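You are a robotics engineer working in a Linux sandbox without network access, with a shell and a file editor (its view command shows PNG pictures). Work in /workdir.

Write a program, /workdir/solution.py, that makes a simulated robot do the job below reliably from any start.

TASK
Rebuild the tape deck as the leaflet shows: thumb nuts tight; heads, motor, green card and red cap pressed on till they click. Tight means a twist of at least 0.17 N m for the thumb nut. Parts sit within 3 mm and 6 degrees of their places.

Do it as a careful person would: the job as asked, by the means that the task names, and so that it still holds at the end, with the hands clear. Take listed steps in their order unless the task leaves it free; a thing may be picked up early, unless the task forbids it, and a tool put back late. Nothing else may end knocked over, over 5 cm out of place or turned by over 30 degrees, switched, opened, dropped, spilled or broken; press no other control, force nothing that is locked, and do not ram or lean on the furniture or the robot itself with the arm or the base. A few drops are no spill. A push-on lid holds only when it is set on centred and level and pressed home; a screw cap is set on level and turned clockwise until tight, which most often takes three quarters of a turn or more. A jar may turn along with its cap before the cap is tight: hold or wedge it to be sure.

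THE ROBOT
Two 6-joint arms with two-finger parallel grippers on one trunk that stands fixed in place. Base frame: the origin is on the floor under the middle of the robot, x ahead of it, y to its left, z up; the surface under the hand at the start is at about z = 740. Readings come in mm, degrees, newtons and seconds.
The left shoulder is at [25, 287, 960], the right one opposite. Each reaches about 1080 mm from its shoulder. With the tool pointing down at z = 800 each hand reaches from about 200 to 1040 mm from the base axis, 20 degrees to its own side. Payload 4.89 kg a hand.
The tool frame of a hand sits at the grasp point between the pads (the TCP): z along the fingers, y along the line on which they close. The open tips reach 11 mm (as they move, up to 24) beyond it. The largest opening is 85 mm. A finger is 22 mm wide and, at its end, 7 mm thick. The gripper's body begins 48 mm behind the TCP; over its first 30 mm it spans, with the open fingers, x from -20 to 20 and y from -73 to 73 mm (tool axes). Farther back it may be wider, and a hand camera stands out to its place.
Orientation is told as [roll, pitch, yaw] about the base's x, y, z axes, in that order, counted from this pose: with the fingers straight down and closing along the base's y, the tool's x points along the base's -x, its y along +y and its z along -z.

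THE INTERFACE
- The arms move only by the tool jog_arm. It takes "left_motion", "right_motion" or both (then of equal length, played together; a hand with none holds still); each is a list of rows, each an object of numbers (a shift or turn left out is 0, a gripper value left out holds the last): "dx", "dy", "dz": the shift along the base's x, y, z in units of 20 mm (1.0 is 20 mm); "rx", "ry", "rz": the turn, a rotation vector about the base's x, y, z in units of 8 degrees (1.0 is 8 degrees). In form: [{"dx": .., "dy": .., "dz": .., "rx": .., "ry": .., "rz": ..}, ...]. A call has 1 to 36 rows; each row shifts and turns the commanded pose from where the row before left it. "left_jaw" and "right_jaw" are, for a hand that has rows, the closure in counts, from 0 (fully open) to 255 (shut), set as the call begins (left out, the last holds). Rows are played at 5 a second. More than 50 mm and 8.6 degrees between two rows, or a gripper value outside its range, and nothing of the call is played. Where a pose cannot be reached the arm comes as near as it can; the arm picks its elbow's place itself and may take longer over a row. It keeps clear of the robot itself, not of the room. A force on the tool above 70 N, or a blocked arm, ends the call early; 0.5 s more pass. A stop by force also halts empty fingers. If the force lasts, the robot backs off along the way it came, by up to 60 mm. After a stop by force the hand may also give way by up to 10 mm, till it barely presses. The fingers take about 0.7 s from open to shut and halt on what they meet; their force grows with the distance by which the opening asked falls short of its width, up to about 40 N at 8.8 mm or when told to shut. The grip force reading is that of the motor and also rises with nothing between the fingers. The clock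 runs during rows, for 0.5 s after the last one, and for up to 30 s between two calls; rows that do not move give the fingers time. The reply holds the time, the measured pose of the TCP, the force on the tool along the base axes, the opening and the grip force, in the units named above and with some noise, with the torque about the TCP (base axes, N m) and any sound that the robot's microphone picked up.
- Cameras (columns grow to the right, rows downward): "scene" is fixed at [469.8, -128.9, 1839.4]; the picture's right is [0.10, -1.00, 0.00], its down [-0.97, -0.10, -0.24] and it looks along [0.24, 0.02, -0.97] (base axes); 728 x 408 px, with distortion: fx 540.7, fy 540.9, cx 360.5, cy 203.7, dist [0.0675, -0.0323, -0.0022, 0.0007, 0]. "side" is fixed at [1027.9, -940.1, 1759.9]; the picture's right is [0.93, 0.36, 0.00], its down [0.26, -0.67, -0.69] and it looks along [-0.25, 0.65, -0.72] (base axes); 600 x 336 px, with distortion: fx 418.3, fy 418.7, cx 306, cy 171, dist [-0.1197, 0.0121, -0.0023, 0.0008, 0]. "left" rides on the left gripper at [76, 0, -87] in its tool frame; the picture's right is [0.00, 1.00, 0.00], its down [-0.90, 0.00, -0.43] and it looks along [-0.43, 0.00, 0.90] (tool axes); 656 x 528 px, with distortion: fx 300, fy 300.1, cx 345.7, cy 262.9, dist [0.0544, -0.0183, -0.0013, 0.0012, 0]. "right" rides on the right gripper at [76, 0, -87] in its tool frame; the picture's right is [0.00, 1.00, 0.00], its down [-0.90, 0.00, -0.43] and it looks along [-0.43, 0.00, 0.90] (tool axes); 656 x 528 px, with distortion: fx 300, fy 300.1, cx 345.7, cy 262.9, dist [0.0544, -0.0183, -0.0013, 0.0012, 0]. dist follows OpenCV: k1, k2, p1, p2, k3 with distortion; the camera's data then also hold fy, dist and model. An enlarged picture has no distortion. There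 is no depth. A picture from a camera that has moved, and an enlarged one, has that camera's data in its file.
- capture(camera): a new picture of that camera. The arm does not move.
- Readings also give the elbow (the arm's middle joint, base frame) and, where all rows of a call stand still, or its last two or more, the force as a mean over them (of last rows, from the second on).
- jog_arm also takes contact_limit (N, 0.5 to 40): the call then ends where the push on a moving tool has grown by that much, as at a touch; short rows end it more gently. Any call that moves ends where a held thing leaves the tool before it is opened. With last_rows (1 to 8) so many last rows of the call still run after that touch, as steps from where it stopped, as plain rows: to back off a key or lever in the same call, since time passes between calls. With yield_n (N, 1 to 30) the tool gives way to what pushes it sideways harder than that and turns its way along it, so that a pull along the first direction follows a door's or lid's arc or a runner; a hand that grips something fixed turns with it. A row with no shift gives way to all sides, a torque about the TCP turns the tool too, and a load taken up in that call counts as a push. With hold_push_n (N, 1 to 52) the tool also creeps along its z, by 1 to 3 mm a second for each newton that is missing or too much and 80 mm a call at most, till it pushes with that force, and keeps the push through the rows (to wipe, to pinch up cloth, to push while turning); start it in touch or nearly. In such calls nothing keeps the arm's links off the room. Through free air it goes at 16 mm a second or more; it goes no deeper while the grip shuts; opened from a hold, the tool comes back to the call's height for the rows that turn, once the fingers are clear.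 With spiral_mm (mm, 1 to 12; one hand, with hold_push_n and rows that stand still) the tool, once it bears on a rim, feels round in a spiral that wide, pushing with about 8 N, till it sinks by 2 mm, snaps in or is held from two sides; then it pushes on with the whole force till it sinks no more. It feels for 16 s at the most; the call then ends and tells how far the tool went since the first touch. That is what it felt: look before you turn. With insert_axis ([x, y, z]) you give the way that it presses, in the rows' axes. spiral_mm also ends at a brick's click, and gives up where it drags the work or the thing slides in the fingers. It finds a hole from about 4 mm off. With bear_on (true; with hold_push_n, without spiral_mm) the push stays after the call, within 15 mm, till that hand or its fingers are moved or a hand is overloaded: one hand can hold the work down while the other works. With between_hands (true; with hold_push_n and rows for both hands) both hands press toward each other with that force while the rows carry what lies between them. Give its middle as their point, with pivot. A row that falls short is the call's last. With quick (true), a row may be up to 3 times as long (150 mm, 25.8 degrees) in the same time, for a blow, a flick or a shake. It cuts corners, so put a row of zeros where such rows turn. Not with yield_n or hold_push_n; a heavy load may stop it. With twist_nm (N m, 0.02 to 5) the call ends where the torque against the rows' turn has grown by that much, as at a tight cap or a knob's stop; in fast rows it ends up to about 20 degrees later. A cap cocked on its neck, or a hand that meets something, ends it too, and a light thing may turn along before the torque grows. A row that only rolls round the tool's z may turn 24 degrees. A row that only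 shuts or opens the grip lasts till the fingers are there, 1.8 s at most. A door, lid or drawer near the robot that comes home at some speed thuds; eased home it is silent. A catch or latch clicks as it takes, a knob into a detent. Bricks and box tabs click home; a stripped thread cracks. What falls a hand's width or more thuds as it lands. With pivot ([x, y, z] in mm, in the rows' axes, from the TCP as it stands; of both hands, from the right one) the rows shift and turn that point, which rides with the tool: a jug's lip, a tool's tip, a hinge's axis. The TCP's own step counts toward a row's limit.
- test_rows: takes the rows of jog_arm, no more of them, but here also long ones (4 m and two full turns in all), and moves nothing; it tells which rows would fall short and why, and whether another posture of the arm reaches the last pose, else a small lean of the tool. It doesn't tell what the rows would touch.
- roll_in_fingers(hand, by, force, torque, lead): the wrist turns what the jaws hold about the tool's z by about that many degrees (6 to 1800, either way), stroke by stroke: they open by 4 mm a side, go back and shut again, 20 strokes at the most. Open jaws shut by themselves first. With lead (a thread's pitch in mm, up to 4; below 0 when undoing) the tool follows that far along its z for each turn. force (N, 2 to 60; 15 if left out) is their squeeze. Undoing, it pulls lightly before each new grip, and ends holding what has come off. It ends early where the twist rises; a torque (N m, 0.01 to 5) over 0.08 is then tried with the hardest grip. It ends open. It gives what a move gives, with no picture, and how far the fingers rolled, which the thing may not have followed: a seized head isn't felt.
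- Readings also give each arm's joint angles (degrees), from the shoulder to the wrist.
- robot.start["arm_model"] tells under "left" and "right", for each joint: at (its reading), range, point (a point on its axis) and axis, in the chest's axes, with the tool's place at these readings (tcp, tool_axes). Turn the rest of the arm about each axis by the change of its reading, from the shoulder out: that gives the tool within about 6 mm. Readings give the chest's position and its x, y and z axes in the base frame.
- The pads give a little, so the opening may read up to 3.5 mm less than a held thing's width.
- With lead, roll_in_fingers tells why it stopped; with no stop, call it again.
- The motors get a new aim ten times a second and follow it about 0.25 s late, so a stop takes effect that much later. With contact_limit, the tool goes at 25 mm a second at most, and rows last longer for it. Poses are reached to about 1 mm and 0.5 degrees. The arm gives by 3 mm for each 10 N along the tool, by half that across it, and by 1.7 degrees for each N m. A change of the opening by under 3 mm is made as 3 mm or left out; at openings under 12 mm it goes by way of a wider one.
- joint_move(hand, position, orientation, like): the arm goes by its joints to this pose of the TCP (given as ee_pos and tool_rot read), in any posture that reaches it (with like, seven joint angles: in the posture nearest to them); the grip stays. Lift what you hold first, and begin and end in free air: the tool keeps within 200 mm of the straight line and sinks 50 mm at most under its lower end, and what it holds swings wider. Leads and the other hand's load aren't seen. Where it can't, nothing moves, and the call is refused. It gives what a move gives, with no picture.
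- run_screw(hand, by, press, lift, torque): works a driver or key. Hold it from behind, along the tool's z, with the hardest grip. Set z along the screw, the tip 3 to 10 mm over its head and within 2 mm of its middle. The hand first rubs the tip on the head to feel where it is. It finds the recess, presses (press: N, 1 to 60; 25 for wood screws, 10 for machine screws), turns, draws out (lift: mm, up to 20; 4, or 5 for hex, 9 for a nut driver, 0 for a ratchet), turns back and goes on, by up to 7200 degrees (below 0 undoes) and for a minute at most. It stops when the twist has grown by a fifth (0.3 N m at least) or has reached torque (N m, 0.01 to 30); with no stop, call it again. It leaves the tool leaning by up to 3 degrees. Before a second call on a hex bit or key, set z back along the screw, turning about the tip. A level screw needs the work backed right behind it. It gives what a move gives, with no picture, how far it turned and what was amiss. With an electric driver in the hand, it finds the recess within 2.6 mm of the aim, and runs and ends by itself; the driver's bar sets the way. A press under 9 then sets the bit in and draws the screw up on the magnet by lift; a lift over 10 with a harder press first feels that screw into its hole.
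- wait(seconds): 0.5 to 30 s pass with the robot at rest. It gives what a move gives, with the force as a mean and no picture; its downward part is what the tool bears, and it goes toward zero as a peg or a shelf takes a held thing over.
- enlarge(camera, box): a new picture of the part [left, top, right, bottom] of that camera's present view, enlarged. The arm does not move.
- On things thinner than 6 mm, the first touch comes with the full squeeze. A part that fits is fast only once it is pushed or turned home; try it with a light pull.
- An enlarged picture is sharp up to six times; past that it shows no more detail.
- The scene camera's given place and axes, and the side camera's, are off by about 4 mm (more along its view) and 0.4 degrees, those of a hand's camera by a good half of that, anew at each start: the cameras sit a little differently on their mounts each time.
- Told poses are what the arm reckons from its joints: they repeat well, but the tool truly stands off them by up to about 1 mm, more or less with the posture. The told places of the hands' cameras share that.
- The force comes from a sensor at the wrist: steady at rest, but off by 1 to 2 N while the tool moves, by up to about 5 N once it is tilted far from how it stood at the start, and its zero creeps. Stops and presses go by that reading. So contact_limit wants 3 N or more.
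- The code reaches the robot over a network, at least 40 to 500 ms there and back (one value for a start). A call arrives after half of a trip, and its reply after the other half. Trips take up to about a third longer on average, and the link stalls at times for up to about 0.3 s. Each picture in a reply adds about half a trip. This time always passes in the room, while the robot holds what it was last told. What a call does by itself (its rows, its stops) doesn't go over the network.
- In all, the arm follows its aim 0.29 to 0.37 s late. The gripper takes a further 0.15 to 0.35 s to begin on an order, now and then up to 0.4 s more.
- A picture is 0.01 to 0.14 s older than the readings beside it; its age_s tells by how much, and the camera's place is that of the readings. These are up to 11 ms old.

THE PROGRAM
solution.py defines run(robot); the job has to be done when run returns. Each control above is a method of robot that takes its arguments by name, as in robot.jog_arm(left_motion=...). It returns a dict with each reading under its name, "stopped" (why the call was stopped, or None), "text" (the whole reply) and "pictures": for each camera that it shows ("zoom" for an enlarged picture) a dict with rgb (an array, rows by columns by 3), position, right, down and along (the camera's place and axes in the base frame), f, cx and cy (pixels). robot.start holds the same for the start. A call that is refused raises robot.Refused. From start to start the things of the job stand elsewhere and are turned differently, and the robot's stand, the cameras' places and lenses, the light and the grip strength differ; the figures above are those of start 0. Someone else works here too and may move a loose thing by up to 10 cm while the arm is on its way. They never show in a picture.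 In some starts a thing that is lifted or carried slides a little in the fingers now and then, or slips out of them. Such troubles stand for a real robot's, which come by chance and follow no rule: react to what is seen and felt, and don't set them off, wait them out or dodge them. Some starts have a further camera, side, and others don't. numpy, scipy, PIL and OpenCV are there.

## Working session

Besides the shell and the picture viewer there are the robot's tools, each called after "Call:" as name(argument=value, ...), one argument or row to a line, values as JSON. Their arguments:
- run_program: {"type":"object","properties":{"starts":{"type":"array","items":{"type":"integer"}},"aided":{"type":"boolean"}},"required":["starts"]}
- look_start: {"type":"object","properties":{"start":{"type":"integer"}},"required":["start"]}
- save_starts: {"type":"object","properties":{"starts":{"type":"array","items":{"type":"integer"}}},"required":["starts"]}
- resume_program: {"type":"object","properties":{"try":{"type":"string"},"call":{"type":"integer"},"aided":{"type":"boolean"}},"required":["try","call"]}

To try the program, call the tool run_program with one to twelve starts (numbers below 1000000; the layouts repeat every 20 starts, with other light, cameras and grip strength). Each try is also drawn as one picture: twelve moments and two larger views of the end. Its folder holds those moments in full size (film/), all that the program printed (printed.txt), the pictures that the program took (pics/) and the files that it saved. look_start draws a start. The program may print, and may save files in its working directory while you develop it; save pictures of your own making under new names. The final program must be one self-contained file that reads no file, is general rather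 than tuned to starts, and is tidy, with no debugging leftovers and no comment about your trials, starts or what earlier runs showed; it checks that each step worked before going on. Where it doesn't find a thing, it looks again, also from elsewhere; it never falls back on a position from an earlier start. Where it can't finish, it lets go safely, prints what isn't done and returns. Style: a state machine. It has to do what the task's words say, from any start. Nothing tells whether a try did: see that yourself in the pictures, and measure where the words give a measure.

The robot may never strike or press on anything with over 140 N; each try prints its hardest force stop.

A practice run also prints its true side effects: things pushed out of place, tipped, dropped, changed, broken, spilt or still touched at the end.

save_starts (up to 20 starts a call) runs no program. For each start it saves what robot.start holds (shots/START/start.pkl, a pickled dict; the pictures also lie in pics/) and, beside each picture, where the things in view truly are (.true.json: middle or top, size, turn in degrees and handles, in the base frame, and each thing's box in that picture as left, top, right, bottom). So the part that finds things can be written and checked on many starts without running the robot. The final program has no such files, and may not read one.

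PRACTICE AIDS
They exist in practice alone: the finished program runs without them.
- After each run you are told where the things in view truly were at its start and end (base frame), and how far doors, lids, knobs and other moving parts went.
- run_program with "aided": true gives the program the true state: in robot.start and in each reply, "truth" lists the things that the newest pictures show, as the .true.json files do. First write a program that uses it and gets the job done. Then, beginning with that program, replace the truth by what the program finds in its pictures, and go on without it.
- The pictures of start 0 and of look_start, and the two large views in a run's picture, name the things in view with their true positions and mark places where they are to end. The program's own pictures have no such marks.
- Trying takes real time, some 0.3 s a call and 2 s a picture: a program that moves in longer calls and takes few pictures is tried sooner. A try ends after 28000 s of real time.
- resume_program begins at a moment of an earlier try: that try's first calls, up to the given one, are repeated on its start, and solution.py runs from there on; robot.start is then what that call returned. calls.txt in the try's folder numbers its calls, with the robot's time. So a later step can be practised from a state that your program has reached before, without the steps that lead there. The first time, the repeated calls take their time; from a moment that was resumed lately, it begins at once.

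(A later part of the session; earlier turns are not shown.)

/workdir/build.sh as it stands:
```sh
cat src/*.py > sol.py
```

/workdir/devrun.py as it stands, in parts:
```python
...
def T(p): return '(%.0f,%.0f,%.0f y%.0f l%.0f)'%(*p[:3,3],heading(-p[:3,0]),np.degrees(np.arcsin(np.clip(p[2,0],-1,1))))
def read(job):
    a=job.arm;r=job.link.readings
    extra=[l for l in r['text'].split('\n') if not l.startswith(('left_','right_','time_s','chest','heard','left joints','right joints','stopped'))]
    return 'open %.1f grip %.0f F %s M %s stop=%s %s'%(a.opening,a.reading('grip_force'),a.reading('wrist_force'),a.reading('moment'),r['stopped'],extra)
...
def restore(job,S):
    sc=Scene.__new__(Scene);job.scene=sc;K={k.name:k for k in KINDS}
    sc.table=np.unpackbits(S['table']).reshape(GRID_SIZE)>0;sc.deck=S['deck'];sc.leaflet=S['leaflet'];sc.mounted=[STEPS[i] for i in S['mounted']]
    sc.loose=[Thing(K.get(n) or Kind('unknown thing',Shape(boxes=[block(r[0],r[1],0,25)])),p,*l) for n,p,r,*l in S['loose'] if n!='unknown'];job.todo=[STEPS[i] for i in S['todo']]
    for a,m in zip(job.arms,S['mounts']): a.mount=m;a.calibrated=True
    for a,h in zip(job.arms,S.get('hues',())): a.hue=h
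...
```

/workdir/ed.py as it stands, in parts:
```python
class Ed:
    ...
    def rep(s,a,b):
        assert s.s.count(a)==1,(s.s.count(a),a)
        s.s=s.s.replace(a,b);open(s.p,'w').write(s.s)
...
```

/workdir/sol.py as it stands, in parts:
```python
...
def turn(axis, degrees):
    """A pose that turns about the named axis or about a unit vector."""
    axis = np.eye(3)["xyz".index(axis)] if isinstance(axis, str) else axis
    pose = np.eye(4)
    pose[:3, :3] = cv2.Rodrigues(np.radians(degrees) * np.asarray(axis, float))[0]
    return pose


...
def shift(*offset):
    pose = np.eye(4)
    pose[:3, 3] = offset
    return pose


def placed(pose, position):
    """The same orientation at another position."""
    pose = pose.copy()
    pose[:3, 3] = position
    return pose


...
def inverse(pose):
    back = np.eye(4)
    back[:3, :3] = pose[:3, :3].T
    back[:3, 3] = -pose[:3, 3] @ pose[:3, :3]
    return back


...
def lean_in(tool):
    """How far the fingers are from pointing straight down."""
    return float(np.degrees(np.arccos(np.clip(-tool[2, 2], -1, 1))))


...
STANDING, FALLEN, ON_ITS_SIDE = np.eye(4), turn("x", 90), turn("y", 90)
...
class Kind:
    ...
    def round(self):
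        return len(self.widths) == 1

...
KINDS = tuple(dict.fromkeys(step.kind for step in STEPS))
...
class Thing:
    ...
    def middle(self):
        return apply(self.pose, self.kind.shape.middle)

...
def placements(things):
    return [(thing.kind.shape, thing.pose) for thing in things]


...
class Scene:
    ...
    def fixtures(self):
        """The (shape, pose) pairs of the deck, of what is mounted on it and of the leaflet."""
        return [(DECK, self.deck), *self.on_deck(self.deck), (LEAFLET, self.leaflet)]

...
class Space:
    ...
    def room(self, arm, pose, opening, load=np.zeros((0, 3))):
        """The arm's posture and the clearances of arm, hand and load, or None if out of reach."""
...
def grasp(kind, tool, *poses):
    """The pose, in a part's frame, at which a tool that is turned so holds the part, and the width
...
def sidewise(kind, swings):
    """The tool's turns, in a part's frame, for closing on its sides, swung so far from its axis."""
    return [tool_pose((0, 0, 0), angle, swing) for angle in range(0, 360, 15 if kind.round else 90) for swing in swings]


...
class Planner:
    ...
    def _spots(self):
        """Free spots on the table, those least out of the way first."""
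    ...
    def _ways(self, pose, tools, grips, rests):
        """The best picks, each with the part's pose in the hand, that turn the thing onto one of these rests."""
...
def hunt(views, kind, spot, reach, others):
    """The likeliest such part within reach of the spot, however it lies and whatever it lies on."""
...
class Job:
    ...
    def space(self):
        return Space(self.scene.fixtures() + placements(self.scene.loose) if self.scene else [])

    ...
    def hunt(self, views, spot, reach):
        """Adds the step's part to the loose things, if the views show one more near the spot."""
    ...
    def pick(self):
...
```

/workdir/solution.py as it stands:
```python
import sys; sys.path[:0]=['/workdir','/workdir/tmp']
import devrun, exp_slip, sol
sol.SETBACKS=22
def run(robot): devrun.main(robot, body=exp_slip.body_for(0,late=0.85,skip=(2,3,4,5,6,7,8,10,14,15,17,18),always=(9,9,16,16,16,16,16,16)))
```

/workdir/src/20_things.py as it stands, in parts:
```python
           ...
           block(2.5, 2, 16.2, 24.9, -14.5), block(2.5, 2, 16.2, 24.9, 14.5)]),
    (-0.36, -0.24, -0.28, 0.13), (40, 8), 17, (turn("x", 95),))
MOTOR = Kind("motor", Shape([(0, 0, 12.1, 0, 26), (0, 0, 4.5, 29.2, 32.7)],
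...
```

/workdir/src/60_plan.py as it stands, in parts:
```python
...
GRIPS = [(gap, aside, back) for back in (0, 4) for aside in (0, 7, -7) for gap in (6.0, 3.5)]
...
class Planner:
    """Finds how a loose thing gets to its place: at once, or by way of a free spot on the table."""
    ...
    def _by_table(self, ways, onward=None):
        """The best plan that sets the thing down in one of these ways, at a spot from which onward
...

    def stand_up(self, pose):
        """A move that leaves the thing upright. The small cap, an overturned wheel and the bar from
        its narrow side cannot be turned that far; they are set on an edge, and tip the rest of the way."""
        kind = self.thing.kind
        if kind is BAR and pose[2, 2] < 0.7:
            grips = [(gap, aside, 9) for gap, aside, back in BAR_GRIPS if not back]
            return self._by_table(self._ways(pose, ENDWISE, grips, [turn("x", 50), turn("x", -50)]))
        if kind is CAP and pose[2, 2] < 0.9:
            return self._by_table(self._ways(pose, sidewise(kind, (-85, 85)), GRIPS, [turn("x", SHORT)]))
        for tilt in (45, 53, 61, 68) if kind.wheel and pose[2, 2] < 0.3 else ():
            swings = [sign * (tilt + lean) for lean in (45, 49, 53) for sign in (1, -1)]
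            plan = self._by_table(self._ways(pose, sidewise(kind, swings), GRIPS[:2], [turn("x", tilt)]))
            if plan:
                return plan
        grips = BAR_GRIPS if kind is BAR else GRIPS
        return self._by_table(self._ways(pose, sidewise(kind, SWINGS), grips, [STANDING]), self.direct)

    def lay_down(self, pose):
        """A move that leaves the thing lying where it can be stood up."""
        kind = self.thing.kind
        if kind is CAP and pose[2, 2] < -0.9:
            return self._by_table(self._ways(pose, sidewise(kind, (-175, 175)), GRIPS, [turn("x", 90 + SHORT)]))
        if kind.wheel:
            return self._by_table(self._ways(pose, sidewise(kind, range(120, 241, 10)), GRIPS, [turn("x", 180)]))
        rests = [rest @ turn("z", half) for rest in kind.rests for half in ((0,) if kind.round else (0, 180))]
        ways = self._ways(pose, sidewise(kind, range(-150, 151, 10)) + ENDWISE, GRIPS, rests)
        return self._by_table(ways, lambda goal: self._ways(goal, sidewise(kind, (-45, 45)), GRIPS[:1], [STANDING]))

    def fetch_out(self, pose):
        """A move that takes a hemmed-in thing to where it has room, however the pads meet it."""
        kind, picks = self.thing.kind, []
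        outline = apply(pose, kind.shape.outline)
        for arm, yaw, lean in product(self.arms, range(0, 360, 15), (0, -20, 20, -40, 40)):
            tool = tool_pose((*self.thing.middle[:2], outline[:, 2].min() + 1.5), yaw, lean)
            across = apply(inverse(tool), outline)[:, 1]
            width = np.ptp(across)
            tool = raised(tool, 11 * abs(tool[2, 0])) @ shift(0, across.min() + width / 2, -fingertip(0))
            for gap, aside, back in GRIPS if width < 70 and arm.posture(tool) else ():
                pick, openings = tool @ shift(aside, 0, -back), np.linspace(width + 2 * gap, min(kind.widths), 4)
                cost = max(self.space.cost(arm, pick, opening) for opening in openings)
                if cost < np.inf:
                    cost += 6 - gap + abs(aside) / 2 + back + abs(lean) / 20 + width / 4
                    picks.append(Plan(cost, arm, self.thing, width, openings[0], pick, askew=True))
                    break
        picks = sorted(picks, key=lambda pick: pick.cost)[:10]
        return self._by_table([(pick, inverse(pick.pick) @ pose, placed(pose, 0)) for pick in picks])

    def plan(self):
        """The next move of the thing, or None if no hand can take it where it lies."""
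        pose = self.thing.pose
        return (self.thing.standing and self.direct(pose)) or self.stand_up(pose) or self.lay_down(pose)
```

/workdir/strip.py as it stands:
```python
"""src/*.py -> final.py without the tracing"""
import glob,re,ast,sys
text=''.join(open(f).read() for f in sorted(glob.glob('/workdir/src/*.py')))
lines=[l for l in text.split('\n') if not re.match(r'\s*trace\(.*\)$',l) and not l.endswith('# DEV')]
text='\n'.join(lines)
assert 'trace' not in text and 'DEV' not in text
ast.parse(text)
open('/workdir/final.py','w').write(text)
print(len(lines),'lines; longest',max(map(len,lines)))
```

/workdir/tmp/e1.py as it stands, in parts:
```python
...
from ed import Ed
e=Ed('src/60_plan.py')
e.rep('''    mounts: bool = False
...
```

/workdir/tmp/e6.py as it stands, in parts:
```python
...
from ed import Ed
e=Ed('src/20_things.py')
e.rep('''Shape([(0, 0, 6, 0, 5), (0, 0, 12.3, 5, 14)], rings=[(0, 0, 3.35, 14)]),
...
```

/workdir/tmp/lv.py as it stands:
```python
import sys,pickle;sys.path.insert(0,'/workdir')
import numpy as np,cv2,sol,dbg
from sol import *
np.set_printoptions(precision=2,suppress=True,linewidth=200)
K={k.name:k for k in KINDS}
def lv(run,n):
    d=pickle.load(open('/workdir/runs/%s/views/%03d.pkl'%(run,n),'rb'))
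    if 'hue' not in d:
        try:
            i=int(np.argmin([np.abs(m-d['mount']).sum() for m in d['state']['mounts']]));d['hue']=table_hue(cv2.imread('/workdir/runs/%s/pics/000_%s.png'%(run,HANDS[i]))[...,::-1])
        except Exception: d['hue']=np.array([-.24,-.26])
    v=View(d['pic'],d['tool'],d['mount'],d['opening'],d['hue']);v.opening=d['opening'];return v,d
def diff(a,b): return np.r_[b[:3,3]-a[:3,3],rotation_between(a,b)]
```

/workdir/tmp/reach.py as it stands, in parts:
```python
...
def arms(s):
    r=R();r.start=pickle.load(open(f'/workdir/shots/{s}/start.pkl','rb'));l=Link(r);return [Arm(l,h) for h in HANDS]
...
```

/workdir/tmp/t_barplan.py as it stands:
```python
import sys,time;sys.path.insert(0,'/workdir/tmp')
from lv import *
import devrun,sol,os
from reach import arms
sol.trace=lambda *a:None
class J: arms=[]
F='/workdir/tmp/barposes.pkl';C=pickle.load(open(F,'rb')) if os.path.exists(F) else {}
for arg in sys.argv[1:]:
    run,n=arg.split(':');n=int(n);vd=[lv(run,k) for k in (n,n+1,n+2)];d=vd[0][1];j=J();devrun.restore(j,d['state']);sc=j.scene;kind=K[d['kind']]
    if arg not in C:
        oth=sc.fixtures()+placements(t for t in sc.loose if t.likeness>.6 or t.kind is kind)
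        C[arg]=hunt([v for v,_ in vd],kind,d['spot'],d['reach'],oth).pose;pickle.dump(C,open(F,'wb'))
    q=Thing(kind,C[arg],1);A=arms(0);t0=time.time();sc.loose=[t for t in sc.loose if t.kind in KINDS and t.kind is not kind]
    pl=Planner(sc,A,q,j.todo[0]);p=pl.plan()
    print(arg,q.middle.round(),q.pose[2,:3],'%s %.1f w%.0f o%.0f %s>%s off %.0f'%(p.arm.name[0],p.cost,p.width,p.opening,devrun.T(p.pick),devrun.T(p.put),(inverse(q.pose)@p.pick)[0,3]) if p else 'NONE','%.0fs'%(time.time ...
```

```bash
cd /workdir && cat >> tmp/t_barplan.py <<'EOF'
    if os.environ.get('DBG'):
        pose=q.pose
        tools=sidewise(kind,SWINGS) if pose[2,2]>.7 else ENDWISE
        for arm in A:
          for tool in tools:
            t,w=grasp(kind,tool,pose,STANDING if pose[2,2]>.7 else turn('x',50));t=pose@t
            if w>70 or lean_in(t)>40: continue
            ac=pose[:3,0]*np.sign(pose[:3,0]@t[:3,0]);row=[]
            for aside in (-24,0,24,48,72,96):
                r=pl.space.room(arm,shift(*aside*ac)@t@shift(0,0,-9*(pose[2,2]<.7)),w+20);row.append('%.0f'%r[1] if r else '-')
            print('  ',arm.name,devrun.T(t),'lean %.0f slope %.2f'%(lean_in(t),t[2,1]),row)
        if pose[2,2]>.7: print(len(pl._ways(pose,tools,BAR_GRIPS,[STANDING])),len(pl._spots()))
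        else: print(len(pl._ways(pose,tools,[(g,a,9) for g,a,b in BAR_GRIPS],[turn('x',50),turn('x',-50)])),len(pl._spots()))
EOF
DBG=1 python tmp/t_barplan.py 039_start107:97 039_start107:122
```

```text
039_start107:97 [643. 116. 786.] [-0.32 -0.16  0.94] NONE 0s
   left (632,102,813 y63 l19) lean 21 slope -0.16 ['19', '-11', '-5', '4', '36', '53']
   left (630,99,816 y66 l4) lean 10 slope -0.16 ['20', '-10', '2', '9', '34', '58']
   left (634,107,814 y60 l33) lean 35 slope -0.16 ['22', '-1', '-10', '4', '32', '54']
   left (630,98,817 y67 l-6) lean 11 slope -0.16 ['19', '-11', '2', '10', '32', '60']
   left (629,96,818 y69 l-16) lean 19 slope -0.16 ['4', '-11', '5', '12', '35', '61']
   left (627,93,818 y71 l-26) lean 28 slope -0.16 ['-7', '-11', '4', '16', '39', '62']
   left (626,89,817 y73 l-36) lean 37 slope -0.16 ['-8', '-13', '4', '18', '42', '63']
   left (654,144,797 y-117 l-19) lean 21 slope 0.16 ['19', '20', '22', '14', '6', '-8']
   left (656,149,798 y-120 l-33) lean 35 slope 0.16 ['21', '26', '22', '14', '5', '-7']
   left (652,141,801 y-114 l-4) lean 10 slope 0.16 ['20', '21', '27', '19', '4', '-4']
   left (651,141,801 y-113 l6) lean 11 slope 0.16 ['19', '35', '27', '19', '6', '-4']
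   left (650,138,802 y-111 l16) lean 19 slope 0.16 ['9', '33', '26', '19', '8', '-5']
   left (649,135,802 y-109 l26) lean 28 slope 0.16 ['-8', '23', '26', '18', '11', '-6']
   left (647,131,801 y-107 l36) lean 37 slope 0.16 ['-13', '5', '25', '18', '10', '-6']
   right (632,102,813 y63 l19) lean 21 slope -0.16 ['19', '-11', '-5', '4', '36', '53']
   right (630,99,816 y66 l4) lean 10 slope -0.16 ['20', '-10', '2', '9', '34', '58']
   right (634,107,814 y60 l33) lean 35 slope -0.16 ['-', '-1', '-10', '4', '32', '54']
   right (630,98,817 y67 l-6) lean 11 slope -0.16 ['19', '-11', '2', '10', '32', '60']
   right (629,96,818 y69 l-16) lean 19 slope -0.16 ['4', '-11', '5', '12', '35', '61']
   right (627,93,818 y71 l-26) lean 28 slope -0.16 ['-7', '-11', '4', '16', '39', '62']
   right (626,89,817 y73 l-36) lean 37 slope -0.16 ['-8', '-13', '4', '18', '42', '63']
   right (654,144,797 y-117 l-19) lean 21 slope 0.16 ['19', '20', '22', '-', '-', '-']
   right (656,149,798 y-120 l-33) lean 35 slope 0.16 ['-', '-', '-', '-', '-', '-']
   right (652,141,801 y-114 l-4) lean 10 slope 0.16 ['20', '21', '27', '19', '4', '-4']
   right (651,141,801 y-113 l6) lean 11 slope 0.16 ['19', '35', '27', '19', '6', '-4']
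   right (650,138,802 y-111 l16) lean 19 slope 0.16 ['9', '33', '26', '19', '8', '-5']
   right (649,135,802 y-109 l26) lean 28 slope 0.16 ['-8', '23', '26', '18', '11', '-6']
   right (647,131,801 y-107 l36) lean 37 slope 0.16 ['-13', '5', '25', '18', '10', '-6']
10 0
039_start107:122 [673. 146. 775.] [-0.2   0.92 -0.35] NONE 0s
   left (671,124,796 y71 l12) lean 24 slope 0.35 ['29', '11', '-17', '-23', '-19', '-2']
   left (670,120,796 y66 l-3) lean 21 slope 0.35 ['30', '5', '-24', '-22', '-17', '0']
   left (668,116,795 y60 l-17) lean 27 slope 0.35 ['18', '-8', '-27', '-25', '-16', '18']
   left (667,112,793 y54 l-30) lean 38 slope 0.35 ['-7', '-21', '-30', '-28', '-14', '18']
   left (689,174,784 y-103 l-25) lean 34 slope -0.35 ['25', '21', '9', '-3', '6', '1']
   left (687,170,786 y-109 l-12) lean 24 slope -0.35 ['28', '23', '14', '-2', '8', '4']
   left (686,166,786 y-114 l3) lean 21 slope -0.35 ['30', '25', '16', '-0', '6', '6']
   left (684,162,785 y-120 l17) lean 27 slope -0.35 ['21', '21', '18', '-1', '-1', '3']
   left (683,158,783 y-126 l30) lean 38 slope -0.35 ['-3', '13', '13', '-2', '-7', '0']
   left (673,128,794 y77 l25) lean 34 slope 0.35 ['26', '10', '-16', '-24', '-22', '-5']
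   right (671,124,796 y71 l12) lean 24 slope 0.35 ['-', '11', '-17', '-23', '-19', '-2']
   right (670,120,796 y66 l-3) lean 21 slope 0.35 ['30', '5', '-24', '-22', '-17', '0']
   right (668,116,795 y60 l-17) lean 27 slope 0.35 ['18', '-8', '-27', '-25', '-16', '18']
   right (667,112,793 y54 l-30) lean 38 slope 0.35 ['-7', '-21', '-30', '-28', '-14', '18']
   right (689,174,784 y-103 l-25) lean 34 slope -0.35 ['-', '-', '-', '-', '-', '-']
   right (687,170,786 y-109 l-12) lean 24 slope -0.35 ['-', '-', '-', '-', '-', '-']
   right (686,166,786 y-114 l3) lean 21 slope -0.35 ['30', '25', '16', '-', '-', '-']
   right (684,162,785 y-120 l17) lean 27 slope -0.35 ['21', '21', '18', '-1', '-1', '3']
   right (683,158,783 y-126 l30) lean 38 slope -0.35 ['-3', '13', '13', '-2', '-7', '0']
   right (673,128,794 y77 l25) lean 34 slope 0.35 ['-', '-', '-', '-', '-22', '-5']
2 0
```

```bash
cd /workdir && python - <<'EOF'
from ed import Ed
e=Ed('src/20_things.py')
e.rep('''(40, 8), 17, (turn("x", 95),))''','''(40, 8), 17, (turn("x", 95),), underside=(0.26, 0.22, -0.75, 0.35))''')
EOF
sh build.sh; grep -E 'hunt' runs/039_start113/log.txt | cut -c1-60 | sed -n '3,60p' | awk 'NR%3==0' | head -20
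(python tmp/t_hunt.py 039_start100:38,42,66 039_start102:35,38,43,59 > tmp/h1.txt 2>&1 &
python tmp/t_hunt.py 039_start113:35,43,51,59,67 038_start118:122,147 > tmp/h2.txt 2>&1; wait); cat tmp/h1.txt tmp/h2.txt
```

```text
  #51 hunt [786. -29. 806.] [ 0.57  0.13 -0.81] 0.30 | [756.
  #63 hunt 
  #75 hunt [784. -44. 811.] [-0.86  0.32  0.39] 0.24 | [769.
  #87 hunt [794.  87. 758.] [ 0.61 -0.79 -0.06] 0.47 | [796.
  #96 hunt [776. 151. 759.] [ 1.   -0.04 -0.04] 0.44 | [776.
  #107 hunt [775. 150. 759.] [ 0.99 -0.1  -0.04] 0.42 | [779
  #117 hunt [776. 152. 760.] [ 1.   -0.08 -0.03] 0.43 | [779
  #129 hunt [775. 151. 759.] [ 0.99 -0.09 -0.04] 0.51 | [785
  #140 hunt [775. 151. 759.] [ 0.99 -0.1  -0.04] 0.45 | [772
  #150 hunt [775. 150. 759.] [ 0.99 -0.09 -0.04] 0.50 | [774
  #161 hunt [775. 150. 759.] [ 0.99 -0.09 -0.04] 0.46 | [778
  #172 hunt [775. 151. 759.] [ 0.99 -0.09 -0.04] 0.43 | [775
  #212 hunt [614. -48. 744.] [0.01 0.   1.  ] 0.83 | [615. -
  #223 hunt [614. -48. 744.] [-0.  0.  1.] 0.80 | [614. -40.
  #234 hunt [614. -48. 745.] [0.01 0.   1.  ] 0.81 | [615. -
  #246 hunt [614. -47. 744.] [-0.05  0.    1.  ] 0.86 | [613
  #257 hunt [614. -47. 744.] [-0.04  0.    1.  ] 0.83 | [614
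  #269 hunt [614. -47. 744.] [-0.03  0.    1.  ] 0.85 | [613
  #280 hunt [614. -47. 744.] [-0.01  0.    1.  ] 0.81 | [614
00 38 green card 82s [828. -46. 778.] [0.02 0.01 1.  ] 0.63 | [827. -46. 774.] [0.12 0.08 0.99] 0.44 
00 42 green card 105s [828. -46. 778.] [-0.01  0.02  1.  ] 0.65 | [828. -46. 773.] [-0.06  0.1   0.99] 0.52 
00 66 green card 101s [828. -45. 778.] [-0.01 -0.01  1.  ] 0.59 | [829. -47. 774.] [0.03 0.01 1.  ] 0.43 
02 35 green card 54s [553. 323. 756.] [ 0. -0.  1.] 0.36 | [559. 327. 757.] [-0.82 -0.57 -0.05] 0.23 standing
02 38 green card 19s [552. 324. 756.] [-0. -0.  1.] 0.68 | [554. 325. 759.] [ 0.48 -0.17 -0.86] 0.33 standing
02 43 green card 68s [734. 149. 756.] [ 0.01  0.01 -1.  ] 0.59 | [738. 148. 761.] [ 0.39 -0.02 -0.92] 0.47 
02 59 green card 69s [736. 148. 756.] [ 0.02  0.01 -1.  ] 0.62 | [735. 153. 765.] [-0.31  0.57  0.76] 0.47 
13 35 green card 41s [700. 149. 756.] [-0. -0.  1.] 0.62 | [702. 144. 763.] [-0.33  0.74 -0.59] 0.34 standing
13 43 green card 38s [796.  90. 759.] [ 0.64 -0.76 -0.09] 0.65 | [796.  89. 764.] [ 0.67 -0.63 -0.38] 0.47 
13 51 green card 165s [586. -90. 767.] [-0.55  0.06 -0.83] 0.32 | [587. -80. 767.] [-0.55  0.08 -0.83] 0.32 
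13 59 green card 48s [772. -57. 809.] [-0.11 -0.77  0.63] 0.22 | [769. -51. 809.] [0.47 0.8  0.38] 0.21 
13 67 green card 163s [796.  90. 759.] [ 0.64 -0.77 -0.1 ] 0.54 | [589. -71. 767.] [-0.55  0.06 -0.83] 0.32 
18 122 green card 25s [690.  81. 745.] [-0.92 -0.37 -0.09] 0.88 | [690.  81. 747.] [-0.83 -0.34 -0.43] 0.54 
18 147 green card 25s [774. 101. 745.] [-0.01  1.   -0.07] 0.87 | [774. 101. 748.] [-0.01  0.9  -0.44] 0.52 
```

```bash
cd /workdir && grep -n 'underside' src/*.py | cut -c1-150; grep -E 'TROUBLE|hunt|plan |held|TIPPED|gripped|put ' runs/039_start113/log.txt | awk '/#87 hunt/{d=1} d' | sed -e 's/ | .*//; s/stop=.*//' | cut -c1-140 | head -30
```

```text
src/20_things.py:63:    underside: tuple = ()   # its colour from below, if that is another
src/20_things.py:87:                  underside=DULL_DRUM.colour)
src/20_things.py:100:    (-0.36, -0.24, -0.28, 0.13), (40, 8), 17, (turn("x", 95),), underside=(0.26, 0.22, -0.75, 0.35))
src/30_vision.py:121:        return sum(np.float32(self.tinted(colour[:3])) / colour[3] for colour in (kind.colour, kind.underside) if colour)
  #87 hunt [794.  87. 758.] [ 0.61 -0.79 -0.06] 0.47
  #90 hunt [796.  90. 760.] [ 0.65 -0.76 -0.1 ] 0.58
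  plan left 11.1 w33 (794,90,765 y-90 l-0) (775,148,765 y-0 l-0) aside
   gripped open 8.2 grip 36 F [-0.5, 0.0, -1.0] M [0.02, -0.11, -0.01] 
   put open 7.4 grip 36 F [-0.3, -0.2, -0.9] M [0.02, -0.07, 0.0] 
  #93 hunt [769. 149. 759.] [ 1.   -0.   -0.04] 0.50
  plan left 3.5 w12 (769,149,764 y-0 l-0) (775,150,765 y0 l-0) aside
   gripped open 12.1 grip 36 F [-0.2, -0.1, -1.5] M [0.04, -0.06, 0.0] 
   put open 12.1 grip 36 F [-0.1, -0.5, -0.5] M [0.08, -0.03, -0.01] 
  #96 hunt [776. 151. 759.] [ 1.   -0.04 -0.04] 0.44
  plan left 3.6 w12 (776,151,765 y-0 l-0) (775,151,765 y-0 l-0) aside
   gripped open 12.1 grip 36 F [-1.0, -0.1, -1.3] M [0.03, -0.15, 0.0] 
   put open 12.1 grip 36 F [-0.7, -0.3, 0.0] M [0.04, -0.07, 0.01] 
  #99 hunt [775. 151. 759.] [ 1.   -0.08 -0.04] 0.46
  plan left 3.7 w13 (775,152,765 y-0 l-0) (775,151,765 y-0 l-0) aside
   gripped open 12.1 grip 35 F [-0.8, 0.1, -0.5] M [0.0, -0.15, 0.01] 
   put open 12.1 grip 36 F [-0.7, -0.5, -0.2] M [0.06, -0.1, 0.0] 
  TROUBLE the green card does not come to lie well open 19.9 grip 0 F [-1.0, 0.1, -1.1] M [-0.02, -0.15, -0.02] 
  #103 hunt [775. 150. 759.] [ 1.   -0.07 -0.04] 0.48
  plan left 3.7 w13 (775,151,764 y-0 l-0) (775,151,765 y0 l-0) aside
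   gripped open 12.1 grip 36 F [-0.8, -0.1, -0.7] M [0.02, -0.14, -0.01] 
   put open 12.1 grip 36 F [-1.0, -0.2, -0.8] M [0.02, -0.19, 0.0] 
  TROUBLE the green card does not come to lie well open 19.9 grip 0 F [-0.7, 0.3, -1.6] M [-0.04, -0.1, -0.02] 
  #107 hunt [775. 150. 759.] [ 0.99 -0.1  -0.04] 0.42
  #110 hunt [775. 151. 759.] [ 0.99 -0.1  -0.04] 0.44
  plan left 3.7 w13 (775,152,764 y-0 l-0) (775,151,765 y0 l-0) aside
   gripped open 12.1 grip 36 F [-1.0, -0.4, -0.4] M [-0.03, -0.15, -0.02] 
   put open 12.1 grip 36 F [-0.2, 0.7, -0.4] M [-0.08, -0.05, 0.0] 
  TROUBLE the green card does not come to lie well open 19.9 grip 0 F [-1.0, 0.1, -2.0] M [0.0, -0.13, -0.02] 
  #114 hunt [775. 152. 759.] [ 0.99 -0.09 -0.04] 0.44
```

```bash
cd /workdir && (PLAN=1 python tmp/t_hunt.py 039_start100:38 039_start102:43 > tmp/h1.txt 2>&1 &
PLAN=1 python tmp/t_hunt.py 039_start113:43,96 > tmp/h2.txt 2>&1; wait); cat tmp/h1.txt tmp/h2.txt
```

```text
00 38 green card 80s [828. -46. 778.] [0.02 0.01 1.  ] 0.63 | [827. -46. 774.] [0.12 0.08 0.99] 0.44 
      r 1.6 w8 (828,-46,802 y25 l1)>(875,-275,780 y-0 l-0) 0s
      ok
02 43 green card 66s [734. 149. 756.] [ 0.01  0.01 -1.  ] 0.59 | [738. 148. 761.] [ 0.39 -0.02 -0.92] 0.47 
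      l 6.1 w40 (750,156,768 y25 l39)>(830,209,765 y-120 l-45) 0s
      l 6.6 w40 (819,189,764 y-120 l50)>(780,175,767 y-0 l-45) 0s
      ok
13 43 green card 37s [796.  90. 759.] [ 0.64 -0.76 -0.09] 0.65 | [796.  89. 764.] [ 0.67 -0.63 -0.38] 0.47 
      NONE
13 96 green card 13s [776. 151. 759.] [ 1.   -0.04 -0.04] 0.62 | [775. 146. 760.] [ 1.    0.01 -0.08] 0.32 
      NONE
```

```bash
cd /workdir && python - <<'EOF'
from ed import Ed
e=Ed('src/60_plan.py')
e.rep('''    def stand_up(self, pose):
''','''    def _raisable(self, pose):
        """Whether a hand can stand the thing up from this pose."""
        return bool(self._ways(pose, sidewise(self.thing.kind, (-45, 45)), GRIPS[:1], [STANDING]))

    def stand_up(self, pose):
''')
e.rep('''        return self._by_table(ways, lambda goal: self._ways(goal, sidewise(kind, (-45, 45)), GRIPS[:1], [STANDING]))
''','''        return self._by_table(ways, self._raisable)
''')
e.rep('''        picks = sorted(picks, key=lambda pick: pick.cost)[:10]
        return self._by_table([(pick, inverse(pick.pick) @ pose, placed(pose, 0)) for pick in picks])
''','''        picks = sorted(picks, key=lambda pick: pick.cost)[:10]
        ways = [(pick, inverse(pick.pick) @ pose, placed(pose, 0)) for pick in picks]
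        return (kind.rests and abs(pose[2, 2]) < 0.2 and self._by_table(ways, self._raisable)) or self._by_table(ways)
''')
EOF
sh build.sh
cat > tmp/t_side.py <<'EOF'
import sys,time;sys.path.insert(0,'/workdir/tmp')
from lv import *
import devrun,sol
from reach import arms
sol.trace=lambda *a:None
class J: arms=[]
for arg in sys.argv[1:]:
    run,n=arg.split(':');n=int(n);vd=[lv(run,k) for k in (n,n+1,n+2)];d=vd[0][1];j=J();devrun.restore(j,d['state']);sc=j.scene;kind=K[d['kind']]
    oth=sc.fixtures()+placements(t for t in sc.loose if t.likeness>.6 or t.kind is kind)
    q=hunt([v for v,_ in vd],kind,d['spot'],d['reach'],oth);A=arms(0);sc.loose=[t for t in sc.loose if t.kind in KINDS and t.kind is not kind]
    for i in range(4):
        t0=time.time();pl=Planner(sc,A,q,j.todo[0]);p=pl.plan() or pl.fetch_out(q.pose)
        print(arg,q.middle.round(),q.pose[2,:3],'%s %.1f w%.0f %s>%s askew %s mounts %s'%(p.arm.name[0],p.cost,p.width,devrun.T(p.pick),devrun.T(p.put),p.askew,p.mounts) if p else 'NONE','%.0fs'%(time.time()-t0),flush=True)
        if not p or p.mounts: break
        q.pose=p.put@inverse(p.pick)@q.pose
EOF
python tmp/t_side.py 039_start113:90 039_start113:96
```

```text
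039_start113:90 [796.  90. 760.] [ 0.94 -0.31 -0.1 ] l 11.1 w33 (794,90,765 y-90 l-0)>(775,148,765 y0 l-0) askew True mounts False 18s
039_start113:90 [775. 150. 760.] [ 0.94 -0.31 -0.1 ] l 6.7 w24 (776,148,765 y30 l-0)>(775,148,765 y-0 l0) askew True mounts False 16s
039_start113:90 [775. 150. 760.] [ 0.94 -0.31 -0.1 ] l 6.6 w24 (775,148,765 y-0 l-0)>(775,148,765 y0 l0) askew True mounts False 16s
039_start113:90 [775. 150. 760.] [ 0.94 -0.31 -0.1 ] l 6.6 w24 (775,148,765 y-0 l-0)>(775,148,765 y0 l0) askew True mounts False 16s
039_start113:96 [776. 151. 759.] [ 1.   -0.   -0.04] l 3.8 w12 (776,151,765 y-0 l-0)>(775,150,765 y60 l-0) askew True mounts False 1s
039_start113:96 [775. 150. 760.] [ 1.   -0.   -0.04] l 5.8 w8 (782,161,771 y58 l47)>(763,150,768 y-0 l-45) askew False mounts False 0s
039_start113:96 [775. 150. 756.] [-0.  0.  1.] l 0.7 w8 (775,150,780 y-0 l-0)>(779,39,806 y-89 l0) askew False mounts True 0s
```

```bash
cd /workdir && sh build.sh && python strip.py && cp final.py solution.py && cp final.py tmp/final_040.py && python - <<'EOF'
import ast,builtins,re,importlib.util
src=open('/workdir/solution.py').read();tree=ast.parse(src)
bound=set(dir(builtins))
for n in ast.walk(tree):
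    if isinstance(n,ast.Name) and isinstance(n.ctx,ast.Store): bound.add(n.id)
    elif isinstance(n,(ast.FunctionDef,ast.ClassDef)): bound.add(n.name)
    elif isinstance(n,ast.arg): bound.add(n.arg)
    elif isinstance(n,ast.alias): bound.add(n.asname or n.name)
    elif isinstance(n,ast.ExceptHandler) and n.name: bound.add(n.name)
used={n.id for n in ast.walk(tree) if isinstance(n,ast.Name) and isinstance(n.ctx,ast.Load)}
print('undefined',used-bound)
for f in ast.walk(tree):
    if isinstance(f,ast.FunctionDef):
        st={n.id for n in ast.walk(f) if isinstance(n,ast.Name) and isinstance(n.ctx,ast.Store)};ld={n.id for n in ast.walk(f) if isinstance(n,ast.Name) and isinstance(n.ctx,ast.Load)}
        if st-ld-{'_'}: print('unused in',f.name,st-ld-{'_'})
print('file/debug words',re.findall(r'open\(|pickle|imwrite|imread|truth|trace|DEV|sys\.',src))
spec=importlib.util.spec_from_file_location('s','/workdir/solution.py');m=importlib.util.module_from_spec(spec)
import sys;sys.modules['s']=m;spec.loader.exec_module(m);print('imports ok',callable(m.run))
EOF
```

```text
1917 lines; longest 121
undefined set()
unused in retake {'reply'}
file/debug words []
imports ok True
```

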